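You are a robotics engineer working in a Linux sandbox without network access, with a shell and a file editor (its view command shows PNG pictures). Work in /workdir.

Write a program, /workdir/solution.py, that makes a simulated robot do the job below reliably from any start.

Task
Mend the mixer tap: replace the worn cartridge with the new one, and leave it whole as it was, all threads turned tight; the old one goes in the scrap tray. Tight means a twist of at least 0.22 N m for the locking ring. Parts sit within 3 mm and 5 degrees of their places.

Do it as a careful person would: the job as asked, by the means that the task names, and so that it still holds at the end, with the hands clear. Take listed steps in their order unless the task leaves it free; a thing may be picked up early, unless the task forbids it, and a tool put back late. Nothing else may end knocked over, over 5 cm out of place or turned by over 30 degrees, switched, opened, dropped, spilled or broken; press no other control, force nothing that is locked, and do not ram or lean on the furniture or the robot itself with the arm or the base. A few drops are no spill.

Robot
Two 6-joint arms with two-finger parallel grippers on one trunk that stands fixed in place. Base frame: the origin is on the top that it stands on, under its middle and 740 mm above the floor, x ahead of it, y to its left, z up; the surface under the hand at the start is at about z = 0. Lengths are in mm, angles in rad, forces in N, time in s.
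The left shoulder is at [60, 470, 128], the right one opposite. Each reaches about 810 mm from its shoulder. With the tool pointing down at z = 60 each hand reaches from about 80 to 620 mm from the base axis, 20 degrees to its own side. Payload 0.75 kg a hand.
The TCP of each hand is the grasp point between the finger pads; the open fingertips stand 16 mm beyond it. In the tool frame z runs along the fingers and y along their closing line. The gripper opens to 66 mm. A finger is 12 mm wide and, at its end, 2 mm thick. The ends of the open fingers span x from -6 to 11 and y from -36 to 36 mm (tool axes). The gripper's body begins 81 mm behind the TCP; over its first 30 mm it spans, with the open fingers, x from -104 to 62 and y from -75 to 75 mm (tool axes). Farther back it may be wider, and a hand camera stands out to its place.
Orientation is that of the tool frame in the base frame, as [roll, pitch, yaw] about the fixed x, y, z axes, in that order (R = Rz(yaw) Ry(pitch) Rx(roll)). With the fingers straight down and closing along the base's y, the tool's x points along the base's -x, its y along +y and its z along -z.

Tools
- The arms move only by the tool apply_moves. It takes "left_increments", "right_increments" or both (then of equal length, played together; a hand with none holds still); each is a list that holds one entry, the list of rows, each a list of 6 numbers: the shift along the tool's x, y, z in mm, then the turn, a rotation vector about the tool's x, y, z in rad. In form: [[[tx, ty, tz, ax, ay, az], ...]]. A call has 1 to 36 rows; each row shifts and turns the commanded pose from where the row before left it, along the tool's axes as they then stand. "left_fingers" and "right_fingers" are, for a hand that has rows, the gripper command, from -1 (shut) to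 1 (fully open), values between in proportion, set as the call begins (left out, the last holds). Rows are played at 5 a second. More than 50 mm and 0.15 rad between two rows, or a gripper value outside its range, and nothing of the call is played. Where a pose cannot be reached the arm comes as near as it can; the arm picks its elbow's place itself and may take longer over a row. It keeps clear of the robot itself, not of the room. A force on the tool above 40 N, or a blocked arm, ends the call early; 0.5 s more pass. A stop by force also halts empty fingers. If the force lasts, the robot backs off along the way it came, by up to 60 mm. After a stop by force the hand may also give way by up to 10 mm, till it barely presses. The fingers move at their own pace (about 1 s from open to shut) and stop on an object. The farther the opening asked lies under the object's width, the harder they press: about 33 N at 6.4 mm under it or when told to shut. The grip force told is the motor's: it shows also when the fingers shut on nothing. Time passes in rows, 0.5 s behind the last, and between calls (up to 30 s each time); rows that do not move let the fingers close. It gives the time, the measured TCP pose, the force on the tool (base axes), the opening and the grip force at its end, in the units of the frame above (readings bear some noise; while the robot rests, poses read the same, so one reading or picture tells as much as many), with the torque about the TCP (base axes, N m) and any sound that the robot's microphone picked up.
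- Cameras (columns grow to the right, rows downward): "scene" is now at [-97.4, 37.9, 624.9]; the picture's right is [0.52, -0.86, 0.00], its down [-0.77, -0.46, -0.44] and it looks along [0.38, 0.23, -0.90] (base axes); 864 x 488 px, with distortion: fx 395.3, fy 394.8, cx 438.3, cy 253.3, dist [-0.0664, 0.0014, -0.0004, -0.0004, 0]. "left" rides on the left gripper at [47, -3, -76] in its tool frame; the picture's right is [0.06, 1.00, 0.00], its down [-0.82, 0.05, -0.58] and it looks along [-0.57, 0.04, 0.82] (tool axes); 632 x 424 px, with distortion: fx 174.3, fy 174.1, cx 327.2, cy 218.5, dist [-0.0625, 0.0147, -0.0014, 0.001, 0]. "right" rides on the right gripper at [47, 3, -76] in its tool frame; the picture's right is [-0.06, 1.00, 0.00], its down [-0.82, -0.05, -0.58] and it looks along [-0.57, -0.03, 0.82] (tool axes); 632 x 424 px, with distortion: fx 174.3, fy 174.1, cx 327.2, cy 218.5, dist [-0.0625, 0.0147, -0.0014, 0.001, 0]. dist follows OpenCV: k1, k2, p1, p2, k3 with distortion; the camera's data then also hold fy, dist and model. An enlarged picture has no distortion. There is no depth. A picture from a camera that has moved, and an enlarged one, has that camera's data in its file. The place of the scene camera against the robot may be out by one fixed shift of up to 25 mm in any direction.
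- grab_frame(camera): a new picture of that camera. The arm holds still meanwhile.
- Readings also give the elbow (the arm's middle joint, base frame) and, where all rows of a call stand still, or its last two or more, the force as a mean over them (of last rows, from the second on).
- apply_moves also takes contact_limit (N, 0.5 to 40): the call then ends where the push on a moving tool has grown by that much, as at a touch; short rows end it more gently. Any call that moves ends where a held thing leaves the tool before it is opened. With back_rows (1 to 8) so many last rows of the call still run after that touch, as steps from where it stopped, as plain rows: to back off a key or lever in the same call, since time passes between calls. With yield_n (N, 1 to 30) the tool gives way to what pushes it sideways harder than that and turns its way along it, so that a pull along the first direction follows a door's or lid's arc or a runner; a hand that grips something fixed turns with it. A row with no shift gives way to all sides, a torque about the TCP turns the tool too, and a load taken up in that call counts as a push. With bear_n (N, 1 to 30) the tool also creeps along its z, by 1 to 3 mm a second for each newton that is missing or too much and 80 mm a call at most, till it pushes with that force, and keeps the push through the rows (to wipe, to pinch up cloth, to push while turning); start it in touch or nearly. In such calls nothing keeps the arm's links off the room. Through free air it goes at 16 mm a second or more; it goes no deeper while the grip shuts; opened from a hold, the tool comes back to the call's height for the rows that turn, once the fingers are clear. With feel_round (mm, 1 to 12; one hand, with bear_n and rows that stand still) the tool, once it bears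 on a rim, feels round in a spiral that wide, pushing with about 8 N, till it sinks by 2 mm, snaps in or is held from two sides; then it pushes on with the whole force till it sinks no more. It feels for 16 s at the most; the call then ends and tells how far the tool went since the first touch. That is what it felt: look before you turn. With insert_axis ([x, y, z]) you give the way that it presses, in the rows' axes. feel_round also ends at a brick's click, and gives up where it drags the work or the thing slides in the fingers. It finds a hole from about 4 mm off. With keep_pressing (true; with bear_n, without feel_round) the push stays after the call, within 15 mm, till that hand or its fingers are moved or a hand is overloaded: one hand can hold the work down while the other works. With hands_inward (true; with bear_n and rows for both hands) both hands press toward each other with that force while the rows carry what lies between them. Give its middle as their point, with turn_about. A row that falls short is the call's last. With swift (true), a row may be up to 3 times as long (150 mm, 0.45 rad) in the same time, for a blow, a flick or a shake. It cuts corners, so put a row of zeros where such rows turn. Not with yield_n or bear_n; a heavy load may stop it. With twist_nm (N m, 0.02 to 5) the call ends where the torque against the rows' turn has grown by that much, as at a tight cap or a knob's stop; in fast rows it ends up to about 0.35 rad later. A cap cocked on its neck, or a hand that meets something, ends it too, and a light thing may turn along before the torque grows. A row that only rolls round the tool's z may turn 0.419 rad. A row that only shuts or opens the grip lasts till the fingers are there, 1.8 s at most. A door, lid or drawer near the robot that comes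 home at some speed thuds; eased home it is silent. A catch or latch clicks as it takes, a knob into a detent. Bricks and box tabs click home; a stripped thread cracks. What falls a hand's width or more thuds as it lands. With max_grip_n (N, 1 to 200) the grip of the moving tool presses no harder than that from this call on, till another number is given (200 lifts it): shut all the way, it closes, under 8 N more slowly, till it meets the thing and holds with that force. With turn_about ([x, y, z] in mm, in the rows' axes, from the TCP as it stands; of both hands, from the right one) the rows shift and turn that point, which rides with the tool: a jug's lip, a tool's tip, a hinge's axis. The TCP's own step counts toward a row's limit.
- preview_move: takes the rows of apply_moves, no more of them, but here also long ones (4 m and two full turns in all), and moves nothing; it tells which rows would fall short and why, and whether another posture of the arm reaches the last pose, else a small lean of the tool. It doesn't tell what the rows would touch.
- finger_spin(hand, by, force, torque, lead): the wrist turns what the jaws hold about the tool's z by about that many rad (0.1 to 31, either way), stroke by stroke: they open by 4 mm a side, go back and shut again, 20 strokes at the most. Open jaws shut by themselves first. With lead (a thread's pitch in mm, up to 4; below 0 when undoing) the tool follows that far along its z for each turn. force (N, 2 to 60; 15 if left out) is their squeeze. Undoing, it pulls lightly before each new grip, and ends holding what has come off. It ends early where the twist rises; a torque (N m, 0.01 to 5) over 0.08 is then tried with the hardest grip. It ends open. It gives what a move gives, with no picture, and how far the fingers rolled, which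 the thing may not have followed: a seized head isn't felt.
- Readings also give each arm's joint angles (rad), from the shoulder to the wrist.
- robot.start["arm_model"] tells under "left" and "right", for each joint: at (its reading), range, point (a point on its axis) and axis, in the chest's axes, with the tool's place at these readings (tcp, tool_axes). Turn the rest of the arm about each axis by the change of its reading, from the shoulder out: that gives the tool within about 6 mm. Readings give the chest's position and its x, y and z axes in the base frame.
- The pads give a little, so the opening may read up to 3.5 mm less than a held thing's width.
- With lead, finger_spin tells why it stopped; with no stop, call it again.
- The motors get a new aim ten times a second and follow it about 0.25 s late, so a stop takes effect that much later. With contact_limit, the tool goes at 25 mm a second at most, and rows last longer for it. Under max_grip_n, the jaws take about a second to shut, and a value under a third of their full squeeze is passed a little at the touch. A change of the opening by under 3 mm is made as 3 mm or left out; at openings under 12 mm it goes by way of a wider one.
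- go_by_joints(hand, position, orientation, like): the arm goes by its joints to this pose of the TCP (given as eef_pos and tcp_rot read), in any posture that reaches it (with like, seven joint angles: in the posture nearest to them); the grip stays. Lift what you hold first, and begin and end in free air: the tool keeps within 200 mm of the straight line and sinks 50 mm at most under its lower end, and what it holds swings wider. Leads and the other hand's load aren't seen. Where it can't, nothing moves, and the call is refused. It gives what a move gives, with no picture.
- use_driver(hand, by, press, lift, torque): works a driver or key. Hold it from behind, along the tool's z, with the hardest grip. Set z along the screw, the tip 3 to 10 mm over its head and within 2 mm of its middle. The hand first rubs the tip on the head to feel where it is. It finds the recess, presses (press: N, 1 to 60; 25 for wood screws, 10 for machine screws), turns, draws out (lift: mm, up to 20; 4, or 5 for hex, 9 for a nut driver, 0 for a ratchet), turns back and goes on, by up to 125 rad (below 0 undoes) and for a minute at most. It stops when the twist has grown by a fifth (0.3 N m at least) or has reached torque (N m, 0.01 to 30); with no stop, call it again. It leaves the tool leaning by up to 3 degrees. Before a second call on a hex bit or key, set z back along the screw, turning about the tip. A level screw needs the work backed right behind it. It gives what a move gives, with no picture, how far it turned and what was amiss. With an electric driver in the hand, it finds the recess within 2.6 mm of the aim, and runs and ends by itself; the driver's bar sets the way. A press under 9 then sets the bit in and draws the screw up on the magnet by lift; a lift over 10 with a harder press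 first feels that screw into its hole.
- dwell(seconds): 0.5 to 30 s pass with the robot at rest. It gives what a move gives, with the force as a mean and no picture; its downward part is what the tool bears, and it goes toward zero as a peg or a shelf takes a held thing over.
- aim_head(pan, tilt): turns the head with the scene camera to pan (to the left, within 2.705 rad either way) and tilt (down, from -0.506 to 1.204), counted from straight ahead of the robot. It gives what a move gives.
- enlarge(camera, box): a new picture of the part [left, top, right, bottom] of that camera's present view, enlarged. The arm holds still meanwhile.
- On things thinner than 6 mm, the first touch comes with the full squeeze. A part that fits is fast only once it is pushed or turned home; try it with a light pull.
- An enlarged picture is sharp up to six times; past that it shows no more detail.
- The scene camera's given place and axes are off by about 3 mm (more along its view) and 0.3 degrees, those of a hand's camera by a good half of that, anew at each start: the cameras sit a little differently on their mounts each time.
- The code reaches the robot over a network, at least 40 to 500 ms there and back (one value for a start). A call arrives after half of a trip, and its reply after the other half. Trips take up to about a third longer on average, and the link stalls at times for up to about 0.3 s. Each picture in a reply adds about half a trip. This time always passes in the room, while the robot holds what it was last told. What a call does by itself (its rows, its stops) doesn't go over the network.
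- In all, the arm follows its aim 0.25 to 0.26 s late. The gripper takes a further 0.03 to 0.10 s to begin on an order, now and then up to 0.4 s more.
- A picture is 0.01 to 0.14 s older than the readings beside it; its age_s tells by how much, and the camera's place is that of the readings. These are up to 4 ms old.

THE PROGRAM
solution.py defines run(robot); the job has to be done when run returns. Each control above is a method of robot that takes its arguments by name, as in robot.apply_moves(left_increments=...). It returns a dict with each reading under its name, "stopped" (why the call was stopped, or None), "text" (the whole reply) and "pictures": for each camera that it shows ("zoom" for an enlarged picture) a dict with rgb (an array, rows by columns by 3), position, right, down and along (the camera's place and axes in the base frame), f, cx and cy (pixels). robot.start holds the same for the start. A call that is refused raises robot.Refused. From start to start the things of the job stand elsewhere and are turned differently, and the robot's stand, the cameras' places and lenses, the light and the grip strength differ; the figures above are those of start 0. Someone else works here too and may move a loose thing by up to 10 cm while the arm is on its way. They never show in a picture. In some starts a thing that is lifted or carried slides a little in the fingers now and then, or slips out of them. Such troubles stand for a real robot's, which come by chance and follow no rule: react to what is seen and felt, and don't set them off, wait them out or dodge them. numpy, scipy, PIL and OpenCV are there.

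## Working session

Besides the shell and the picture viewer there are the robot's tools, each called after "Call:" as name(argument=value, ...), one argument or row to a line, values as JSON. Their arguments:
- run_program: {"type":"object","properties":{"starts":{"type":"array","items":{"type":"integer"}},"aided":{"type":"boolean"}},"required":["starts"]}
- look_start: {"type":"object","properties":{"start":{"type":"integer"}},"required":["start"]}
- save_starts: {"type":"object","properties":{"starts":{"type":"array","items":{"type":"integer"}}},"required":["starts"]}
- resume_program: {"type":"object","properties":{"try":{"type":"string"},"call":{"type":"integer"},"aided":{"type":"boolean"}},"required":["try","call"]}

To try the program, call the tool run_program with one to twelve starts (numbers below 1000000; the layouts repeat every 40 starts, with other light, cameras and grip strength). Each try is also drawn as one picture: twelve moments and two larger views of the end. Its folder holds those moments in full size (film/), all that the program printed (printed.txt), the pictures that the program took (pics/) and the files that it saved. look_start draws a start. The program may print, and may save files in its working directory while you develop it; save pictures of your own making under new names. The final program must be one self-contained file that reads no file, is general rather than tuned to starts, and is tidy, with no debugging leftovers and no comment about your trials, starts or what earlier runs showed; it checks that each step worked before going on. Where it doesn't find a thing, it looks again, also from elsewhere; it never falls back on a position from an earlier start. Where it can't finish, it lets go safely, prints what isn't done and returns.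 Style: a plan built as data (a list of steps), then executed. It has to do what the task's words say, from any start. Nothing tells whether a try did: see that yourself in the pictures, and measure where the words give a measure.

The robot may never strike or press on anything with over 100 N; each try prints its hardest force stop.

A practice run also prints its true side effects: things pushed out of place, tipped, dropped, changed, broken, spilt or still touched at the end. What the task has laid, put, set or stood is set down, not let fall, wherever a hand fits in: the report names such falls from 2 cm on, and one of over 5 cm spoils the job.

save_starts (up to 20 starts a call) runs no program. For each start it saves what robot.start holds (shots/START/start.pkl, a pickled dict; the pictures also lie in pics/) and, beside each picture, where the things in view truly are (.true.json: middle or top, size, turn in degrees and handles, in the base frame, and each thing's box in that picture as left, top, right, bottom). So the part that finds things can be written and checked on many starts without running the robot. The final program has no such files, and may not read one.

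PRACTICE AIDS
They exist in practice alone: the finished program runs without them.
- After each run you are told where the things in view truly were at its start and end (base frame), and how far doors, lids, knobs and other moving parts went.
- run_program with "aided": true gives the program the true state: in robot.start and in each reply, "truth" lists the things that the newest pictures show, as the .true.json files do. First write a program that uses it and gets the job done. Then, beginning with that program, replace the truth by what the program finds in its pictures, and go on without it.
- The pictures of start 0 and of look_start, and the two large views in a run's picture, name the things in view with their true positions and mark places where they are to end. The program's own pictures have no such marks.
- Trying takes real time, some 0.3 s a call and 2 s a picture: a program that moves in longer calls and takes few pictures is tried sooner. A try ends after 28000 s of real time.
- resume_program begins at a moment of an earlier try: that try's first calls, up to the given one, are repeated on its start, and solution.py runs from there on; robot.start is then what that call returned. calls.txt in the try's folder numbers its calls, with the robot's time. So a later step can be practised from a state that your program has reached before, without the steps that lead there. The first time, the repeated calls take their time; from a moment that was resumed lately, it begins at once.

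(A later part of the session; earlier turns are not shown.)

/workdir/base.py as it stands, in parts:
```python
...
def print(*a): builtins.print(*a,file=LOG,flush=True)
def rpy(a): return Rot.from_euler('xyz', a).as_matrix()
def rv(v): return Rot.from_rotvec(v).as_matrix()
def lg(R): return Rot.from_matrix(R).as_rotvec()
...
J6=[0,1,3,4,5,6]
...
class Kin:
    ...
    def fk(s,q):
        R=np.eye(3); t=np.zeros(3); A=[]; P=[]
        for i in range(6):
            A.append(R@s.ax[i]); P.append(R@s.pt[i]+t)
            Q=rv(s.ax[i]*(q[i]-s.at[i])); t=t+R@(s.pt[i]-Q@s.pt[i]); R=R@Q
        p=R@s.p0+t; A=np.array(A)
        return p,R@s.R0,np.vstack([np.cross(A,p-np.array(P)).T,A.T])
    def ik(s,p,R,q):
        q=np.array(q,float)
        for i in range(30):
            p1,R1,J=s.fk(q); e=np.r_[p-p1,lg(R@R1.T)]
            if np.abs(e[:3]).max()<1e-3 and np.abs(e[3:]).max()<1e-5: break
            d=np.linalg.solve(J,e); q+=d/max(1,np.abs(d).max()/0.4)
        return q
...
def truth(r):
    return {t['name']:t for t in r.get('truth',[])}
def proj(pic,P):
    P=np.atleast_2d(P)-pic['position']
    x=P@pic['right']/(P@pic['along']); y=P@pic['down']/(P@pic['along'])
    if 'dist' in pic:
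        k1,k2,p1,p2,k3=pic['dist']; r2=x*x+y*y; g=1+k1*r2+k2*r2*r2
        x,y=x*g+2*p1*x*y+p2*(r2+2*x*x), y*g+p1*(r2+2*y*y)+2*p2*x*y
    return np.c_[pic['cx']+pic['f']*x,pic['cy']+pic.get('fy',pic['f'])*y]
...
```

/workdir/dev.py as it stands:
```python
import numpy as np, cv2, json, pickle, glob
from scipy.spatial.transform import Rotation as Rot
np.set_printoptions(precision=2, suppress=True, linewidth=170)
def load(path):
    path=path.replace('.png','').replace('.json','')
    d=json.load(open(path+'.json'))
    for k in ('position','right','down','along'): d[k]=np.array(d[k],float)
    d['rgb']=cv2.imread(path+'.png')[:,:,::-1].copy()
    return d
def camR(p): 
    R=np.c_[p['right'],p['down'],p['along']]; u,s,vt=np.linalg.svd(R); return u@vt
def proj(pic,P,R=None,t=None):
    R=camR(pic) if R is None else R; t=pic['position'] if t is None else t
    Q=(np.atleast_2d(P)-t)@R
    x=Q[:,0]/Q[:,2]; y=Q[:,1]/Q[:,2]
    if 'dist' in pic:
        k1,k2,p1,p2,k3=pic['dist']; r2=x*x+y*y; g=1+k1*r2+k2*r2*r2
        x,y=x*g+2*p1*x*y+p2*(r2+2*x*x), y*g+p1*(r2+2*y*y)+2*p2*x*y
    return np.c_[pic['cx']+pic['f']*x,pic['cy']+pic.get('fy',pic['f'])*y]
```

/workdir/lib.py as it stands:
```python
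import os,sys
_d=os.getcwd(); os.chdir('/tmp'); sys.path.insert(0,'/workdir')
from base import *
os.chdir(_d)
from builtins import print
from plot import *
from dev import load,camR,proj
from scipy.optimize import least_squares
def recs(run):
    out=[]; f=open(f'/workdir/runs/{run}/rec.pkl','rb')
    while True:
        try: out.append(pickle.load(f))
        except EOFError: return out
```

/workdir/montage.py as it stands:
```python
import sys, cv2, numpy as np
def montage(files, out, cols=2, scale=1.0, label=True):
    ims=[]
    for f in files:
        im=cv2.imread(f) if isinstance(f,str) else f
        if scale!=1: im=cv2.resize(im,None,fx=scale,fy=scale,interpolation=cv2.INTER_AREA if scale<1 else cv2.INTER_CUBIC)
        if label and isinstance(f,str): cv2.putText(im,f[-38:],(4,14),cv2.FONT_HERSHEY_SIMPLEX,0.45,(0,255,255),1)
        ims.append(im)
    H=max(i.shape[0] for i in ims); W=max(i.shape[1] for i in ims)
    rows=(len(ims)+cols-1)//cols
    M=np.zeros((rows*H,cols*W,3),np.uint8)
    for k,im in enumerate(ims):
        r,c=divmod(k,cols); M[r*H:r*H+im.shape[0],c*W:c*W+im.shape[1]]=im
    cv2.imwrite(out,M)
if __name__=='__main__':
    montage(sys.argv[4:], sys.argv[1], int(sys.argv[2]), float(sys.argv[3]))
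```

View /workdir/v/a.png

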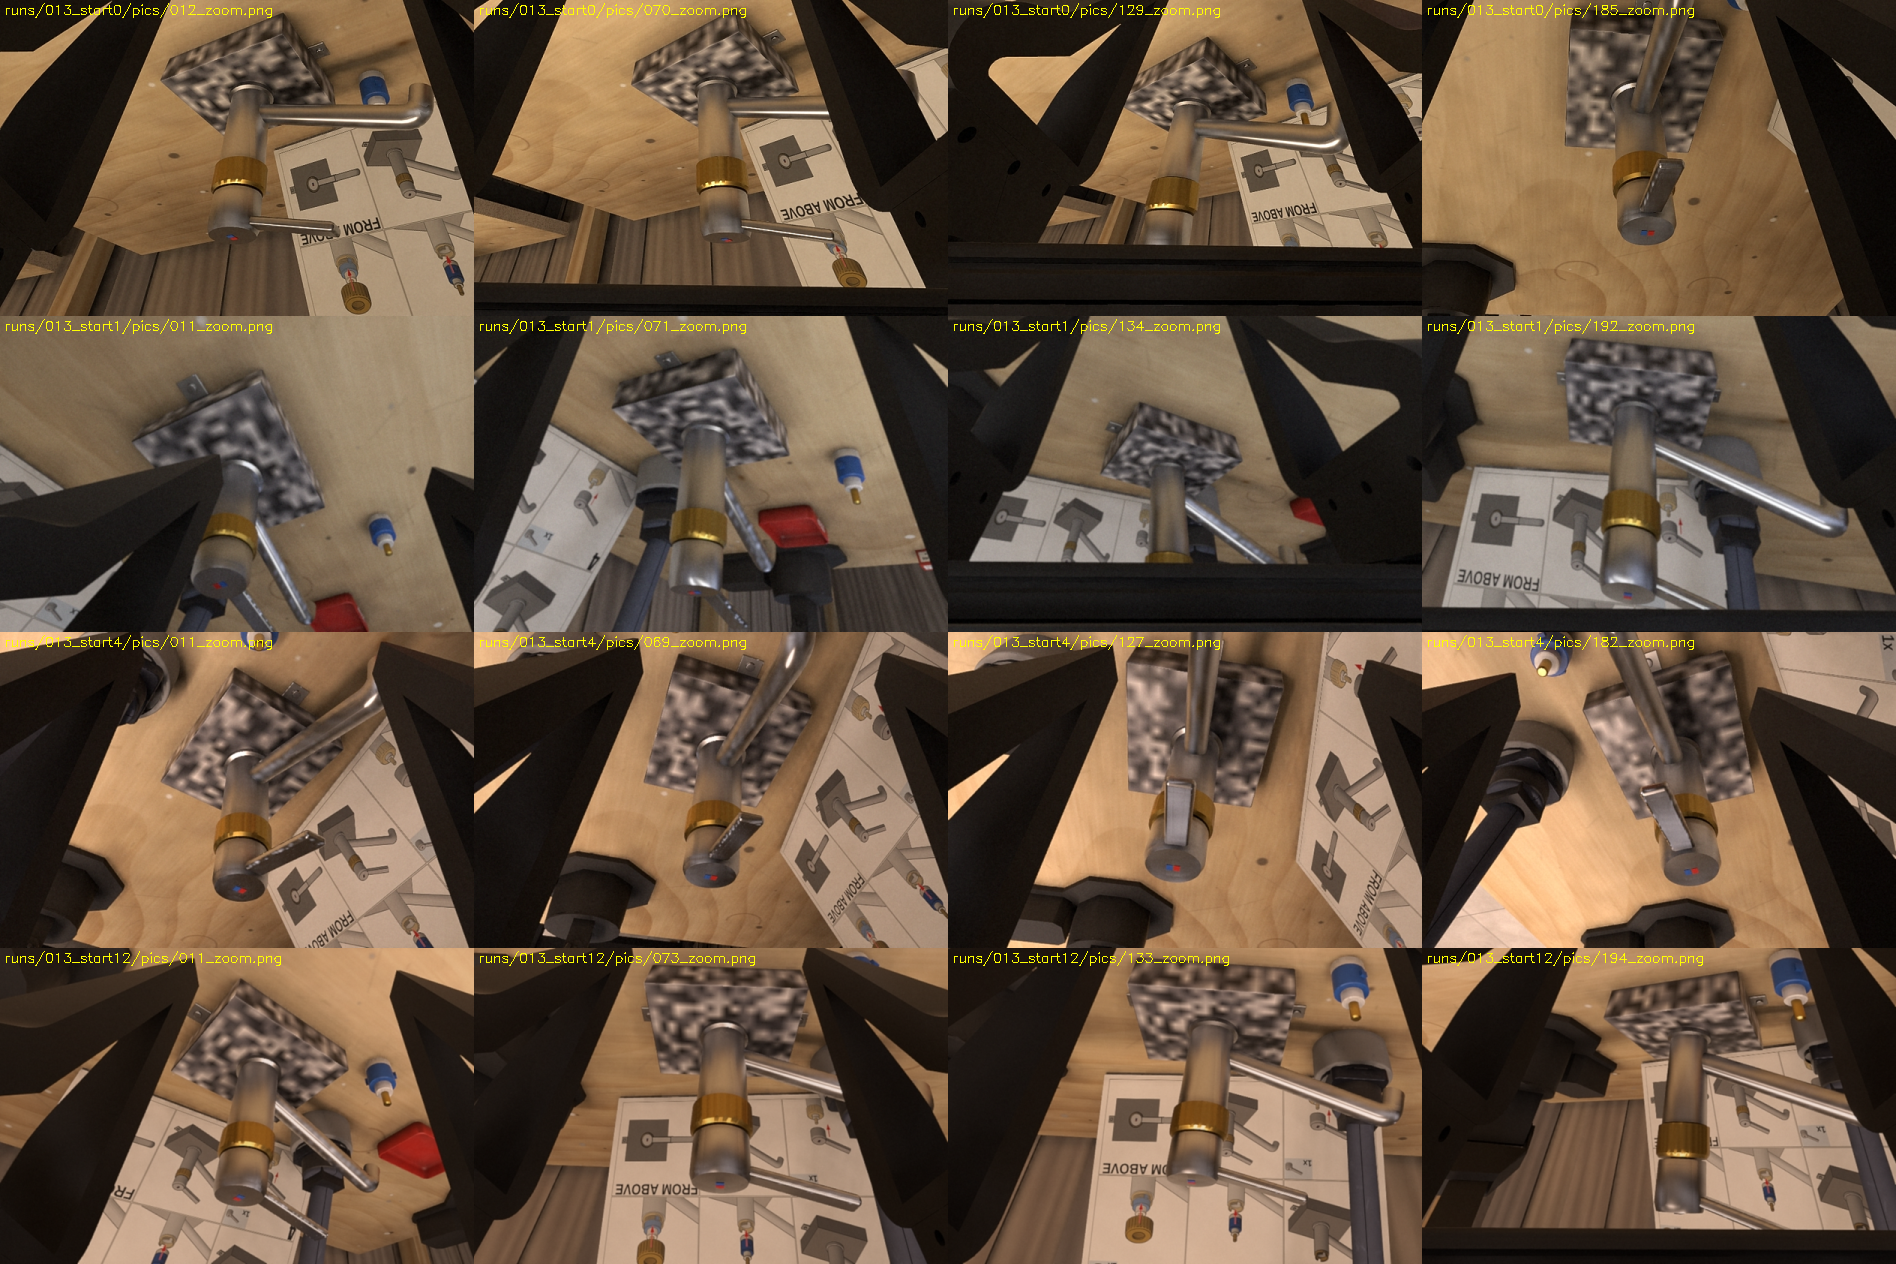

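View /workdir/v/b.png

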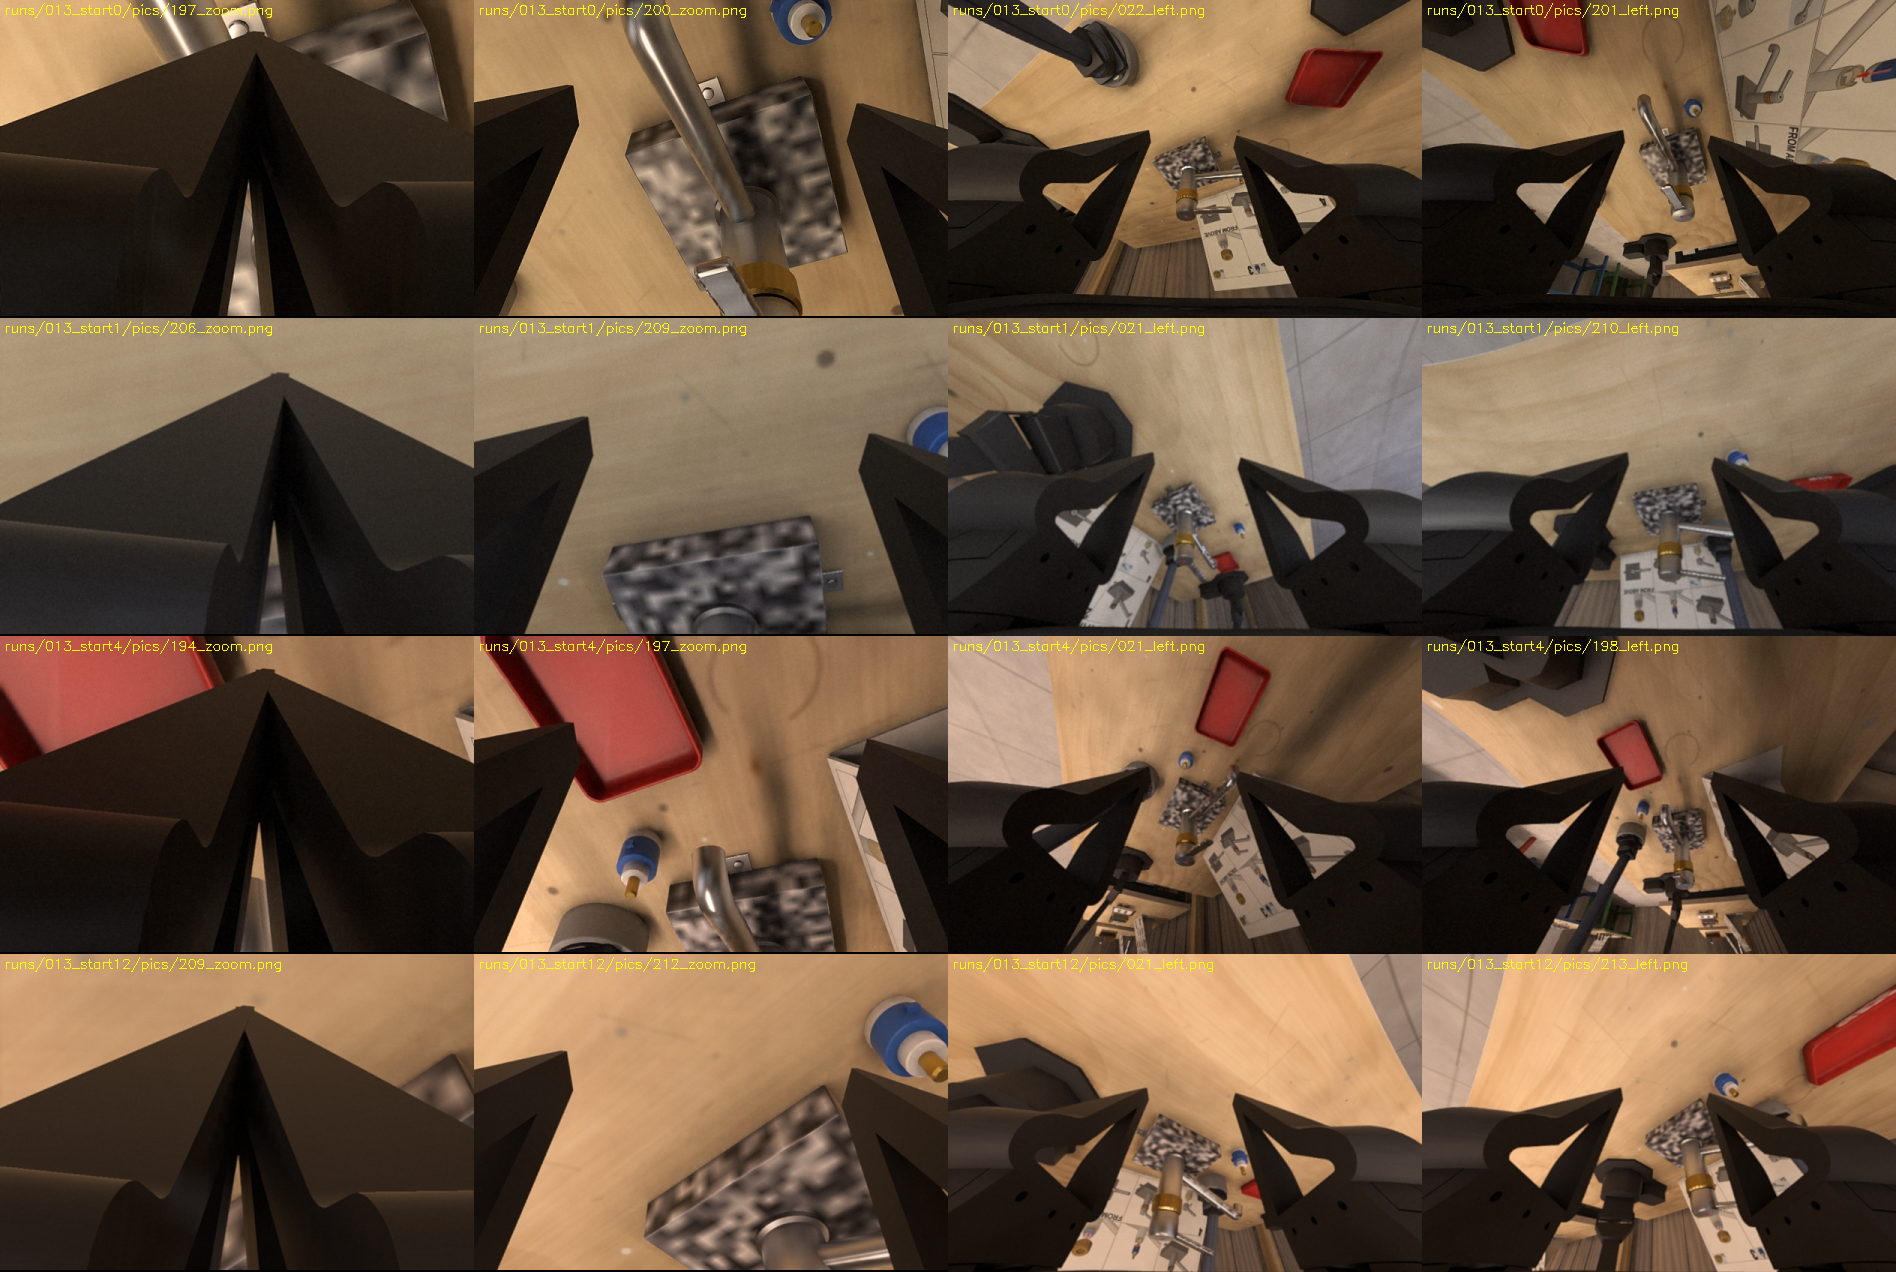

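```bash
cd /workdir && cat > ba.py <<'E'
from lib import *
from scipy.sparse import lil_matrix
import itertools
run=sys.argv[1]
D=recs(run); k=Kin(D[0][2],'left'); T=truth(D[0][2]); c=np.array(T['locking ring']['centre'])
files=sorted(f for f in __import__('glob').glob(f'runs/{run}/pics/*.png') if '000_' not in f)
views=[]; fi=0; last=None
for name,kw,r,note in D:
    if name=='apply_moves': last=r
    if name in('grab_frame','enlarge'):
        pic=load(files[fi]); fi+=1
        if name=='grab_frame': views.append(dict(r=last,pics=[pic]))
        else: views[-1]['pics'].append(pic)
views=views[:22]
for v in views:
    v['pics']=v['pics'][:2]; r=v['r']; v['p']=np.array(r['left_eef_pos']); v['R']=rpy(r['left_tcp_rot']); v['q']=k.ik(v['p'],v['R'],np.array(r['left_joint angles'])[J6])
    v['cR']=camR(v['pics'][0]); v['ct']=v['pics'][0]['position']
def ray(pic,uv):
    uv=np.asarray(uv,float).reshape(-1,1,2); K=np.array([[pic['f'],0,pic['cx']],[0,pic.get('fy',pic['f']),pic['cy']],[0,0,1]])
    if 'dist' in pic: xy=cv2.undistortPointsIter(uv,K,np.array(pic['dist'],float),None,None,(3,50,1e-9))[:,0]
    else: xy=(uv[:,0]-K[:2,2])/pic['f']
    d=np.c_[xy,np.ones(len(xy))]; return d/np.linalg.norm(d,axis=1)[:,None]
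sift=cv2.SIFT_create(1500,contrastThreshold=0.012)
def pose(v,x): 
    Q=rv(x[:3]*np.pi/180); return Q@v['cR'], v['p']+x[3:]+Q@(v['ct']-v['p'])
def feats(v,x,j):
    pic=v['pics'][j]; z,s,n=((0,1.2,900),(40,0.5,420))[j]
    g=(np.arange(n)-n/2)*s; X,Y=np.meshgrid(g+c[0]*(1 if j else 0)+(0 if j else 280),g+c[1]+(0 if j else 80)); P=np.c_[X.ravel(),Y.ravel(),np.full(X.size,z)]
    R,t=pose(v,x); Q=(P-t)@R; ok=(Q[:,2]>0.42*np.linalg.norm(Q,axis=1))&(np.linalg.norm(Q,axis=1)<3*(t[2]-z)); uv=proj(pic,P,R,t); uv[~ok]=-9
    im=cv2.remap(pic['rgb'],uv[:,0].reshape(n,n).astype('f'),uv[:,1].reshape(n,n).astype('f'),cv2.INTER_CUBIC)
    gray=cv2.cvtColor(im,cv2.COLOR_RGB2GRAY); m=(cv2.blur(gray,(9,9))>(45 if j==0 else 12)).astype(np.uint8)
    if j==0: m=cv2.erode(m,np.ones((15,15)))
    else: m&=((abs(X-c[0])<85)&(abs(Y-c[1])<95))
    kp,de=sift.detectAndCompute(gray,m)
    if de is None: return np.zeros((0,2)),np.zeros((0,3)),np.zeros((0,128),'f'),np.zeros(0)
    xy=np.array([q.pt for q in kp])*s+[X[0,0],Y[0,0]]; d=np.c_[xy,np.full(len(xy),z)]-t; d=d/np.linalg.norm(d,axis=1)[:,None]@R
    return xy,d,de,np.array([q.angle for q in kp])
def marker(v,x):
    pic=v['pics'][1]; u=proj(pic,[c[0],c[1],191],*pose(v,x))[0]
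    im=pic['rgb'].astype('f'); r,g,b=im[...,0],im[...,1],im[...,2]; yy,xx=np.indices(r.shape); near=np.hypot(xx-u[0],yy-u[1])<70
    red=(r>2.1*g)&(r>2.1*b)&(abs(g-b)<15)&(r>60)&near; n,l,st,ce=cv2.connectedComponentsWithStats(red.astype(np.uint8))
    for i in range(1,n):
        blue=(b>1.3*r)&(b>60)&(np.hypot(xx-ce[i][0],yy-ce[i][1])<14)
        if 8<st[i,4]<300 and 0.3<blue.sum()/st[i,4]<3: return ray(pic,(ce[i]+[xx[blue].mean(),yy[blue].mean()])/2)[0]
X=np.zeros((22,6))
for it,gate in enumerate((60,12)):
    F=[[feats(v,x,j) for j in (0,1)] for v,x in zip(views,X)]; M=[marker(v,x) for v,x in zip(views,X)]
    pairs=[]
    for a,b in itertools.combinations(range(22),2):
        for j in (0,1):
            A,B=F[a][j],F[b][j]
            if min(len(A[0]),len(B[0]))<8: continue
            d2=2*512**2-2*A[2]@B[2].T; d2[np.linalg.norm(A[0][:,None]-B[0][None],axis=2)>gate]=1e9; d2[abs((A[3][:,None]-B[3][None]+180)%360-180)>20]=1e9
            i2=d2.argmin(1); ok=(d2.argmin(0)[i2]==np.arange(len(i2)))&(d2.min(1)<230**2); i1=np.nonzero(ok)[0]; i2=i2[ok]
            if len(i1)<8: continue
            H,inl=cv2.findHomography(A[0][i1],B[0][i2],cv2.RANSAC,(2.0,0.8)[j])
            if inl is None or inl.sum()<(9,12)[j]: continue
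            inl=inl[:,0]>0; pairs.append((a,b,j,A[1][i1[inl]][:30],B[1][i2[inl]][:30]))
    ia=np.concatenate([[p[0]]*len(p[3]) for p in pairs]); ib=np.concatenate([[p[1]]*len(p[3]) for p in pairs]); jj=np.concatenate([[p[2]]*len(p[3]) for p in pairs]); da=np.vstack([p[3] for p in pairs]); db=np.vstack([p[4] for p in pairs])
    mi=[i for i in range(22) if M[i] is not None]
    def core(R,t,zm):
        z=jj*40.; ra=np.einsum('nij,nj->ni',R[ia],da); rb=np.einsum('nij,nj->ni',R[ib],db)
        pa=t[ia]+ra*((z-t[ia,2])/ra[:,2])[:,None]; pb=t[ib]+rb*((z-t[ib,2])/rb[:,2])[:,None]
        e=(pa-pb)[:,:2]/np.where(jj,0.4,1.5)[:,None]*(200/(t[ia,2]+t[ib,2]-2*z)*2)[:,None]
        em=[np.cross(R[i]@M[i],np.array([c[0],c[1],zm])-t[i])*10 for i in mi]
        return np.r_[e.ravel(),np.ravel(em)]
    def res(x):
        P=[pose(v,y) for v,y in zip(views,x[1:].reshape(-1,6))]
        return np.r_[core(np.array([p[0] for p in P]),np.array([p[1] for p in P]),x[0]),(x[1:].reshape(-1,6)/[3,3,3,8,8,8]).ravel()*.5,(x[0]-191)*3]
    s=least_squares(res,np.r_[191,X.ravel()],loss='soft_l1',max_nfev=25); X=s.x[1:].reshape(-1,6)
    print(len(pairs),np.bincount(jj),len(mi),'zm',s.x[0],'med',np.median(abs(s.fun)))
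cov=np.sqrt(np.diag(np.linalg.inv(s.jac.T@s.jac)))[1:].reshape(-1,6)
for v,x,m,sd in zip(views,X,M,cov): print(np.round(v['p']),v['q'],x,m is not None,sd[:2])
pickle.dump(dict(views=[{k_:v[k_] for k_ in('p','R','q','cR','ct')} for v in views],X=X,M=M,ia=ia,ib=ib,jj=jj,da=da,db=db,c=c,start=D[0][2]),open(f'/tmp/ba_{run}.pkl','wb'))
E
export OMP_NUM_THREADS=1 OPENBLAS_NUM_THREADS=1; (time python3 ba.py 013_start0 > /tmp/b0 2>&1; python3 ba.py 013_start4 > /tmp/b4 2>&1) & python3 ba.py 013_start1 >/tmp/b1 2>&1;  python3 ba.py 013_start12 >/tmp/b12 2>&1; wait; cat /tmp/b0 /tmp/b1
```

```text
426 [4882 5467] 20 zm 219.66623148495228 med 1.3633612290845545
325 [2691 4629] 20 zm 230.68644764451304 med 0.4618620865009755
[ 97. 175. 221.] [ 1.45 -0.21  1.82 -0.01  1.52  1.02] [ -1.21   2.2   -0.53 -67.54  49.3   87.08] True [0.09 0.1 ]
[100. 202. 212.] [ 1.43 -0.28  1.92 -0.01  1.52  0.87] [ -1.16   2.09  -0.44 -66.34  57.19  85.85] True [0.08 0.09]
[114. 184. 220.] [ 1.38 -0.28  1.89  0.01  1.44  0.85] [ -1.2    2.11  -0.45 -62.43  53.75  86.43] True [0.08 0.1 ]
[140. 131. 269.] [ 1.34 -0.03  1.47 -0.01  1.7   0.82] [ -1.     2.56  -0.45 -50.33  33.11  98.62] True [0.1  0.13]
[186. 122. 256.] [1.17 0.09 1.37 0.1  1.76 0.8 ] [ -0.39   1.7   -0.31 -38.42  25.1   92.24] True [0.13 0.12]
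[ 76. 218. 182.] [ 1.51 -0.41  2.14  0.    1.31  0.81] [ -1.22   2.42  -0.39 -74.44  68.09  78.65] True [0.06 0.08]
[ 88. 240. 161.] [ 1.46 -0.4   2.2  -0.01  1.34  0.78] [ -1.28   2.04  -0.43 -71.52  72.2   71.87] True [0.05 0.08]
[ 76. 181. 174.] [ 1.52 -0.21  1.98 -0.01  1.37  0.76] [ -1.14   2.19  -0.26 -76.88  54.92  76.18] True [0.07 0.09]
[175. 191. 269.] [ 1.16 -0.22  1.68  0.03  1.63  0.6 ] [ -0.81   1.48  -0.48 -41.69  50.22  96.59] True [0.1  0.11]
[104. 230. 175.] [ 1.49 -0.32  2.09 -0.13  1.45  0.56] [ -1.37   1.95  -0.6  -67.39  68.11  74.34] True [0.06 0.08]
[107. 218. 277.] [ 1.2  -0.23  1.68  0.25  1.86  0.55] [ -0.61   1.57  -0.15 -50.2   59.68 102.45] True [0.09 0.1 ]
[170. 219. 228.] [ 1.21 -0.24  1.84 -0.08  1.61  0.55] [ -1.13   1.52  -0.58 -44.33  57.79  85.69] True [0.08 0.09]
[158. 243. 125.] [ 1.17 -0.31  2.25 -0.01  1.2   0.53] [ -1.16   1.5   -0.48 -51.65  72.21  59.44] False [0.06 0.09]
[171. 214. 125.] [ 1.17 -0.2   2.15 -0.01  1.19  0.48] [ -1.13   0.92  -0.43 -50.09  62.01  56.17] False [0.06 0.08]
[133. 216. 237.] [ 1.3  -0.28  1.84 -0.01  1.64  0.4 ] [ -1.12   1.76  -0.6  -51.05  61.58  90.54] True [0.08 0.09]
[130. 226. 148.] [ 1.3  -0.31  2.17 -0.01  1.28  0.18] [ -1.3    1.22  -0.41 -57.24  69.21  63.57] True [0.05 0.08]
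[189. 264. 284.] [ 0.97 -0.3   1.7   0.05  1.85 -0.32] [ -0.91   1.39  -0.53 -20.49  74.53  99.47] True [0.08 0.13]
[240. 208. 260.] [ 0.95 -0.15  1.63  0.03  1.64 -0.38] [ -1.22   1.57  -0.6  -11.55  58.79  87.58] True [0.08 0.12]
[294. 175. 279.] [ 1.04  0.06  1.35 -0.27  1.72 -0.41] [-1.43  1.09 -1.22 -5.05 41.75 91.26] True [0.12 0.12]
[269. 280. 281.] [ 0.74 -0.24  1.65 -0.    1.73 -0.82] [-0.96  0.73 -0.52  0.22 77.2  93.55] True [0.08 0.1 ]
[330. 280. 248.] [ 0.61 -0.1   1.61 -0.01  1.63 -1.14] [-0.94  0.37 -0.35 16.78 76.15 82.12] True [0.09 0.1 ]
[350. 202. 248.] [ 0.75  0.12  1.35 -0.    1.67 -1.25] [-1.43  0.71  0.02 19.37 53.46 78.  ] True [0.18 0.14]
306 [2233 4221] 14 zm 188.92481322594944 med 0.5679079279662416
257 [ 866 5215] 14 zm 199.8558664319871 med 0.3122217468746306
[250. 244. 288.] [ 0.88 -0.13  1.53 -0.01  1.85 -1.22] [ 0.07 -3.19  2.6  13.85  7.32 25.2 ] True [0.08 0.09]
[253. 245. 279.] [ 0.77 -0.26  1.69  0.14  1.62 -1.31] [ 0.4  -2.34  2.6  13.3   8.73 23.79] True [0.06 0.08]
[230. 246. 177.] [ 0.94 -0.16  1.92 -0.03  1.5  -1.57] [-0.03 -3.69  1.66 13.85  5.96 18.41] True [0.07 0.08]
[281. 351. 275.] [ 0.54 -0.35  1.78 -0.06  1.71 -1.69] [ 0.83 -3.26  2.47 18.26 16.53 25.55] True [0.05 0.06]
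[310. 350. 197.] [ 0.44 -0.27  1.96  0.01  1.43 -1.84] [ 1.23 -2.82  1.94 21.13 16.41 19.44] True [0.04 0.05]
[404. 271. 247.] [ 0.52  0.13  1.34  0.01  1.66 -1.95] [ 1.09 -2.98  2.39 26.09  6.37 23.41] True [0.04 0.05]
[231. 132. 267.] [ 1.1   0.07  1.35  0.    1.71 -1.96] [-0.65 -2.88  2.43 12.04 -5.15 24.39] True [0.06 0.08]
[287. 407. 189.] [ 0.15 -0.33  2.05  0.14  1.53 -2.  ] [ 2.6  -1.87  2.06 19.64 24.74 15.91] True [0.03 0.04]
[371. 319. 129.] [ 0.33  0.04  1.88  0.22  1.29 -2.03] [ 2.09 -1.88  1.64 23.83 14.22 11.05] False [0.03 0.03]
[368. 236. 126.] [ 0.65  0.13  1.75  0.01  1.25 -2.05] [ 0.55 -2.81  1.46 23.47  3.36 14.4 ] False [0.03 0.03]
[321. 109. 147.] [ 0.94  0.31  1.43  0.    1.39 -2.09] [-0.28 -2.94  1.73 17.35 -7.97 15.96] False [0.06 0.06]
[402. 310. 188.] [ 0.43  0.07  1.61  0.01  1.46 -2.12] [ 1.42 -2.83  1.86 27.61  9.72 19.16] False [0.03 0.04]
[336. 105. 281.] [ 0.97  0.27  1.05 -0.1   1.67 -2.16] [-1.   -2.72  2.47 17.27 -8.65 27.71] True [0.06 0.06]
[392. 278. 114.] [ 0.56  0.15  1.77 -0.07  1.23 -2.21] [ 0.71 -3.04  1.21 27.07  4.75 14.42] False [0.03 0.03]
[305. 138. 296.] [ 0.86  0.39  0.82  0.19  2.12 -2.22] [ 1.15 -3.11  3.1  17.25 -7.25 22.87] True [0.06 0.06]
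[360.  71. 204.] [ 0.93  0.56  0.84  0.    1.77 -2.31] [ -0.01  -3.14   2.51  19.05 -12.9   19.57] True [0.05 0.05]
[281.  23. 140.] [ 1.11  0.53  1.09 -0.    1.54 -2.37] [ -0.46  -2.96   1.86  11.73 -17.    14.57] False [0.1  0.13]
[410.  96. 224.] [ 0.83  0.47  0.93 -0.03  1.6  -2.5 ] [ -0.25  -2.72   2.38  23.37 -12.28  22.89] True [0.05 0.05]
[299.  22. 259.] [ 1.08  0.78  0.23 -0.    2.13 -2.51] [ -0.63  -2.64   3.32  12.8  -18.16  23.76] True [0.06 0.07]
[446. 151. 195.] [ 0.75  0.52  0.93 -0.14  1.68 -2.52] [ 0.1  -3.47  2.08 27.7  -9.34 20.96] False [0.04 0.04]
[362. 135. 156.] [ 0.83  0.34  1.35  0.01  1.47 -2.55] [ 0.26 -3.11  1.82 22.51 -8.57 16.78] False [0.04 0.04]
[359.  90. 209.] [ 0.9   0.47  0.97  0.    1.72 -2.57] [  0.02  -2.95   2.46  20.52 -12.44  19.45] True [0.05 0.05]
real	1m18.966s
user	1m11.654s
sys	0m6.030s
```

```bash
cd /workdir && cat > ba2.py <<'E'
from lib import *
for run in ('013_start0','013_start1','013_start4','013_start12'):
    B=pickle.load(open(f'/tmp/ba_{run}.pkl','rb')); globals().update(B); k=Kin(start,'left')
    mi=[i for i in range(22) if M[i] is not None]
    def core(R,t,zm,cc):
        z=jj*40.; ra=np.einsum('nij,nj->ni',R[ia],da); rb=np.einsum('nij,nj->ni',R[ib],db)
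        pa=t[ia]+ra*((z-t[ia,2])/ra[:,2])[:,None]; pb=t[ib]+rb*((z-t[ib,2])/rb[:,2])[:,None]
        e=(pa-pb)[:,:2]/np.where(jj,0.4,1.5)[:,None]*(200/(t[ia,2]+t[ib,2]-2*z)*2)[:,None]
        em=[np.cross(R[i]@M[i],np.array([cc[0],cc[1],zm])-t[i])*10 for i in mi]
        return e.ravel(),np.ravel(em)
    def grav(q):
        J=k.fk(q)[2]; p,R,_=k.fk(q); w=p-R[:,2]*110
        Jw=J[:3]+np.cross(J[3:].T,w-p).T
        return -Jw[2]/400
    G=[grav(v['q']) for v in views]
    def poses(x,mode):
        Rs=[];ts=[];E=[]
        for v,g in zip(views,G):
            dq=np.radians(x[:6]); 
            if mode&1: dq=dq+np.radians([0,x[15],x[16],x[17],x[18],0])*g
            p,R,_=k.fk(v['q']+dq)
            if mode&2: p=p+R@x[19:22]
            if mode&4: p=p+x[22:25]
            cR=v['R'].T@v['cR']; ct=v['R'].T@(v['ct']-v['p'])
            Rs.append(R@rv(np.radians(x[6:9]))@cR); ts.append(p+R@(ct+x[9:12])); E.append(np.r_[np.degrees(lg(R@v['R'].T)),p-v['p']])
        return np.array(Rs),np.array(ts),np.array(E)
    for mode in (0,1,5):
        def res(x):
            R,t,_=poses(x,mode); return np.r_[np.concatenate(core(R,t,191+x[14],c[:2]+x[12:14])),x/np.array([3]*6+[.2]*3+[2]*3+[.05,.05,2]+[2]*4+[20]*6)]
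        s=least_squares(res,np.zeros(25),loss='soft_l1',max_nfev=40); x=s.x; R,t,E=poses(x,mode); e,em=core(R,t,191+x[14],c[:2]+x[12:14])
        print(run,mode,'cost',round(s.cost),'med',np.median(abs(e)).round(2),'marker rms',(em.std()/10).round(2),'dq',x[:6],'mount',x[6:12],'zm',x[14].round(1),'sag',x[15:19],x[22:25]); print('      tcp err mean',E.mean(0),'sd',E.std(0))
E
python3 ba2.py
```

```text
013_start0 0 cost 12653 med 0.56 marker rms 0.14 dq [ 0.8   0.03 -0.14  0.09 -1.56  1.09] mount [ 0.04 -0.06 -0.52 -1.5   0.69 -2.24] zm -1.6 sag [0. 0. 0. 0.] [0. 0. 0.]
      tcp err mean [-1.53 -0.49  0.29 -1.91 -7.02  0.55] sd [0.2  0.4  0.13 1.66 0.57 0.34]
013_start0 1 cost 12511 med 0.54 marker rms 0.16 dq [ 0.78 -0.1   0.13  0.1  -1.49  1.47] mount [ 0.03 -0.01 -0.13 -1.58  1.07 -1.77] zm -1.5 sag [ 0.05 -0.39  0.95  0.49] [0. 0. 0.]
      tcp err mean [-1.58 -0.5   0.69 -1.98 -6.7   1.15] sd [0.22 0.42 0.13 1.58 0.57 0.38]
013_start0 5 cost 12405 med 0.54 marker rms 0.15 dq [ 3.69  0.28  0.14  0.1  -1.64  1.35] mount [ 0.02 -0.04 -0.28 -1.46  0.81  1.15] zm -1.2 sag [-0.18 -0.45  1.95  1.87] [22.52 16.23  4.52]
      tcp err mean [-1.57 -0.45 -2.35  7.14  3.58  4.75] sd [0.2  0.42 0.15 3.39 4.58 0.4 ]
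013_start1 0 cost 5264 med 0.65 marker rms 0.14 dq [ 1.56 -0.19 -0.03 -2.39 -1.83  5.12] mount [ 0.1   0.12  0.91  0.84 -1.42 -1.9 ] zm -1.2 sag [0. 0. 0. 0.] [0. 0. 0.]
      tcp err mean [ 0.17 -2.96  3.58  2.22 -5.87  1.62] sd [0.98 0.47 0.53 2.67 2.52 1.13]
013_start1 1 cost 4465 med 0.55 marker rms 0.15 dq [ 1.58 -0.32  0.35 -2.36 -1.97  4.11] mount [ 0.21  0.07 -0.03  1.21 -1.11 -2.24] zm -1.2 sag [ 0.11 -0.38 -0.21 -1.6 ] [0. 0. 0.]
      tcp err mean [ 0.12 -2.98  2.55  2.09 -6.13  1.26] sd [0.93 0.39 0.53 2.66 2.58 1.11]
013_start1 5 cost 4401 med 0.54 marker rms 0.14 dq [ 1.26 -0.19  0.17 -2.37 -1.96  4.16] mount [ 0.2   0.07 -0.01  1.25 -1.22 -0.25] zm -1.1 sag [ 0.07 -0.24  0.57 -0.71] [-2.19  0.67  2.35]
      tcp err mean [ 0.17 -2.96  2.92  1.7  -4.14  3.29] sd [0.93 0.39 0.53 2.13 2.54 1.06]
013_start4 0 cost 8988 med 0.48 marker rms 0.22 dq [ -0.61  -0.29   0.03   2.94  -1.2  -20.52] mount [ -0.23   0.03 -20.93  -6.62 -16.78   1.36] zm -1.3 sag [0. 0. 0. 0.] [0. 0. 0.]
      tcp err mean [ -2.86   2.49 -20.    -5.33  -5.28   1.53] sd [2.13 2.26 0.5  1.19 1.09 1.28]
013_start4 1 cost 8876 med 0.49 marker rms 0.21 dq [ -0.52   0.12  -0.56   2.92  -1.29 -15.04] mount [ -0.21   0.05 -15.44  -4.87 -12.71  -1.03] zm -1.1 sag [-0.15  0.69 -1.52 -1.83] [0. 0. 0.]
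      tcp err mean [ -2.57   2.48 -14.65  -5.35  -6.53   0.46] sd [1.62 1.69 0.42 1.34 1.09 1.27]
013_start4 5 cost 8704 med 0.49 marker rms 0.17 dq [ 12.63   0.32  -0.15   2.91  -1.46 -10.06] mount [ -0.2    0.08 -10.45  -3.86  -8.92   1.31] zm -1.2 sag [-0.22  0.27 -0.45 -0.  ] [117.5   17.22   4.44]
      tcp err mean [ -2.07   2.71 -22.86  45.78  -1.65   3.56] sd [ 1.2   1.13  0.38 11.71 12.85  1.27]
013_start12 0 cost 9646 med 0.55 marker rms 9.14 dq [-1.42  0.19  0.16  0.87  1.77 -2.66] mount [-0.04  0.    0.44 -0.01  1.67 -1.94] zm -1.2 sag [0. 0. 0. 0.] [0. 0. 0.]
      tcp err mean [ 0.85  2.06 -1.17 -0.14  8.61 -1.77] sd [0.46 0.17 0.17 2.24 1.33 0.62]
013_start12 1 cost 8748 med 0.47 marker rms 9.17 dq [-1.31  0.2   1.19  0.83  1.86 -3.02] mount [-0.04 -0.03  0.06  0.53  1.43 -1.95] zm -0.8 sag [ 0.08 -1.67 -2.02  0.42] [0. 0. 0.]
      tcp err mean [ 0.85  2.01 -1.64 -0.16  7.83 -1.29] sd [0.47 0.18 0.17 2.04 1.21 0.54]
013_start12 5 cost 8705 med 0.47 marker rms 9.18 dq [-3.18  0.29  1.05  0.83  1.84 -3.02] mount [-0.04 -0.04  0.05  0.57  1.41 -0.93] zm -0.8 sag [ 0.04 -1.51 -1.62  0.72] [-9.6   0.74  1.21]
      tcp err mean [ 0.83  2.03  0.23 -1.42 16.4  -0.28] sd [0.47 0.18 0.17 4.33 2.92 0.56]
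```

```bash
cd /workdir && python3 montage.py v/a.png 4 0.55 $(for s in $(seq 0 19); do echo shots/$s/pics/000_scene.png; done)
```

```text
(no output)
```

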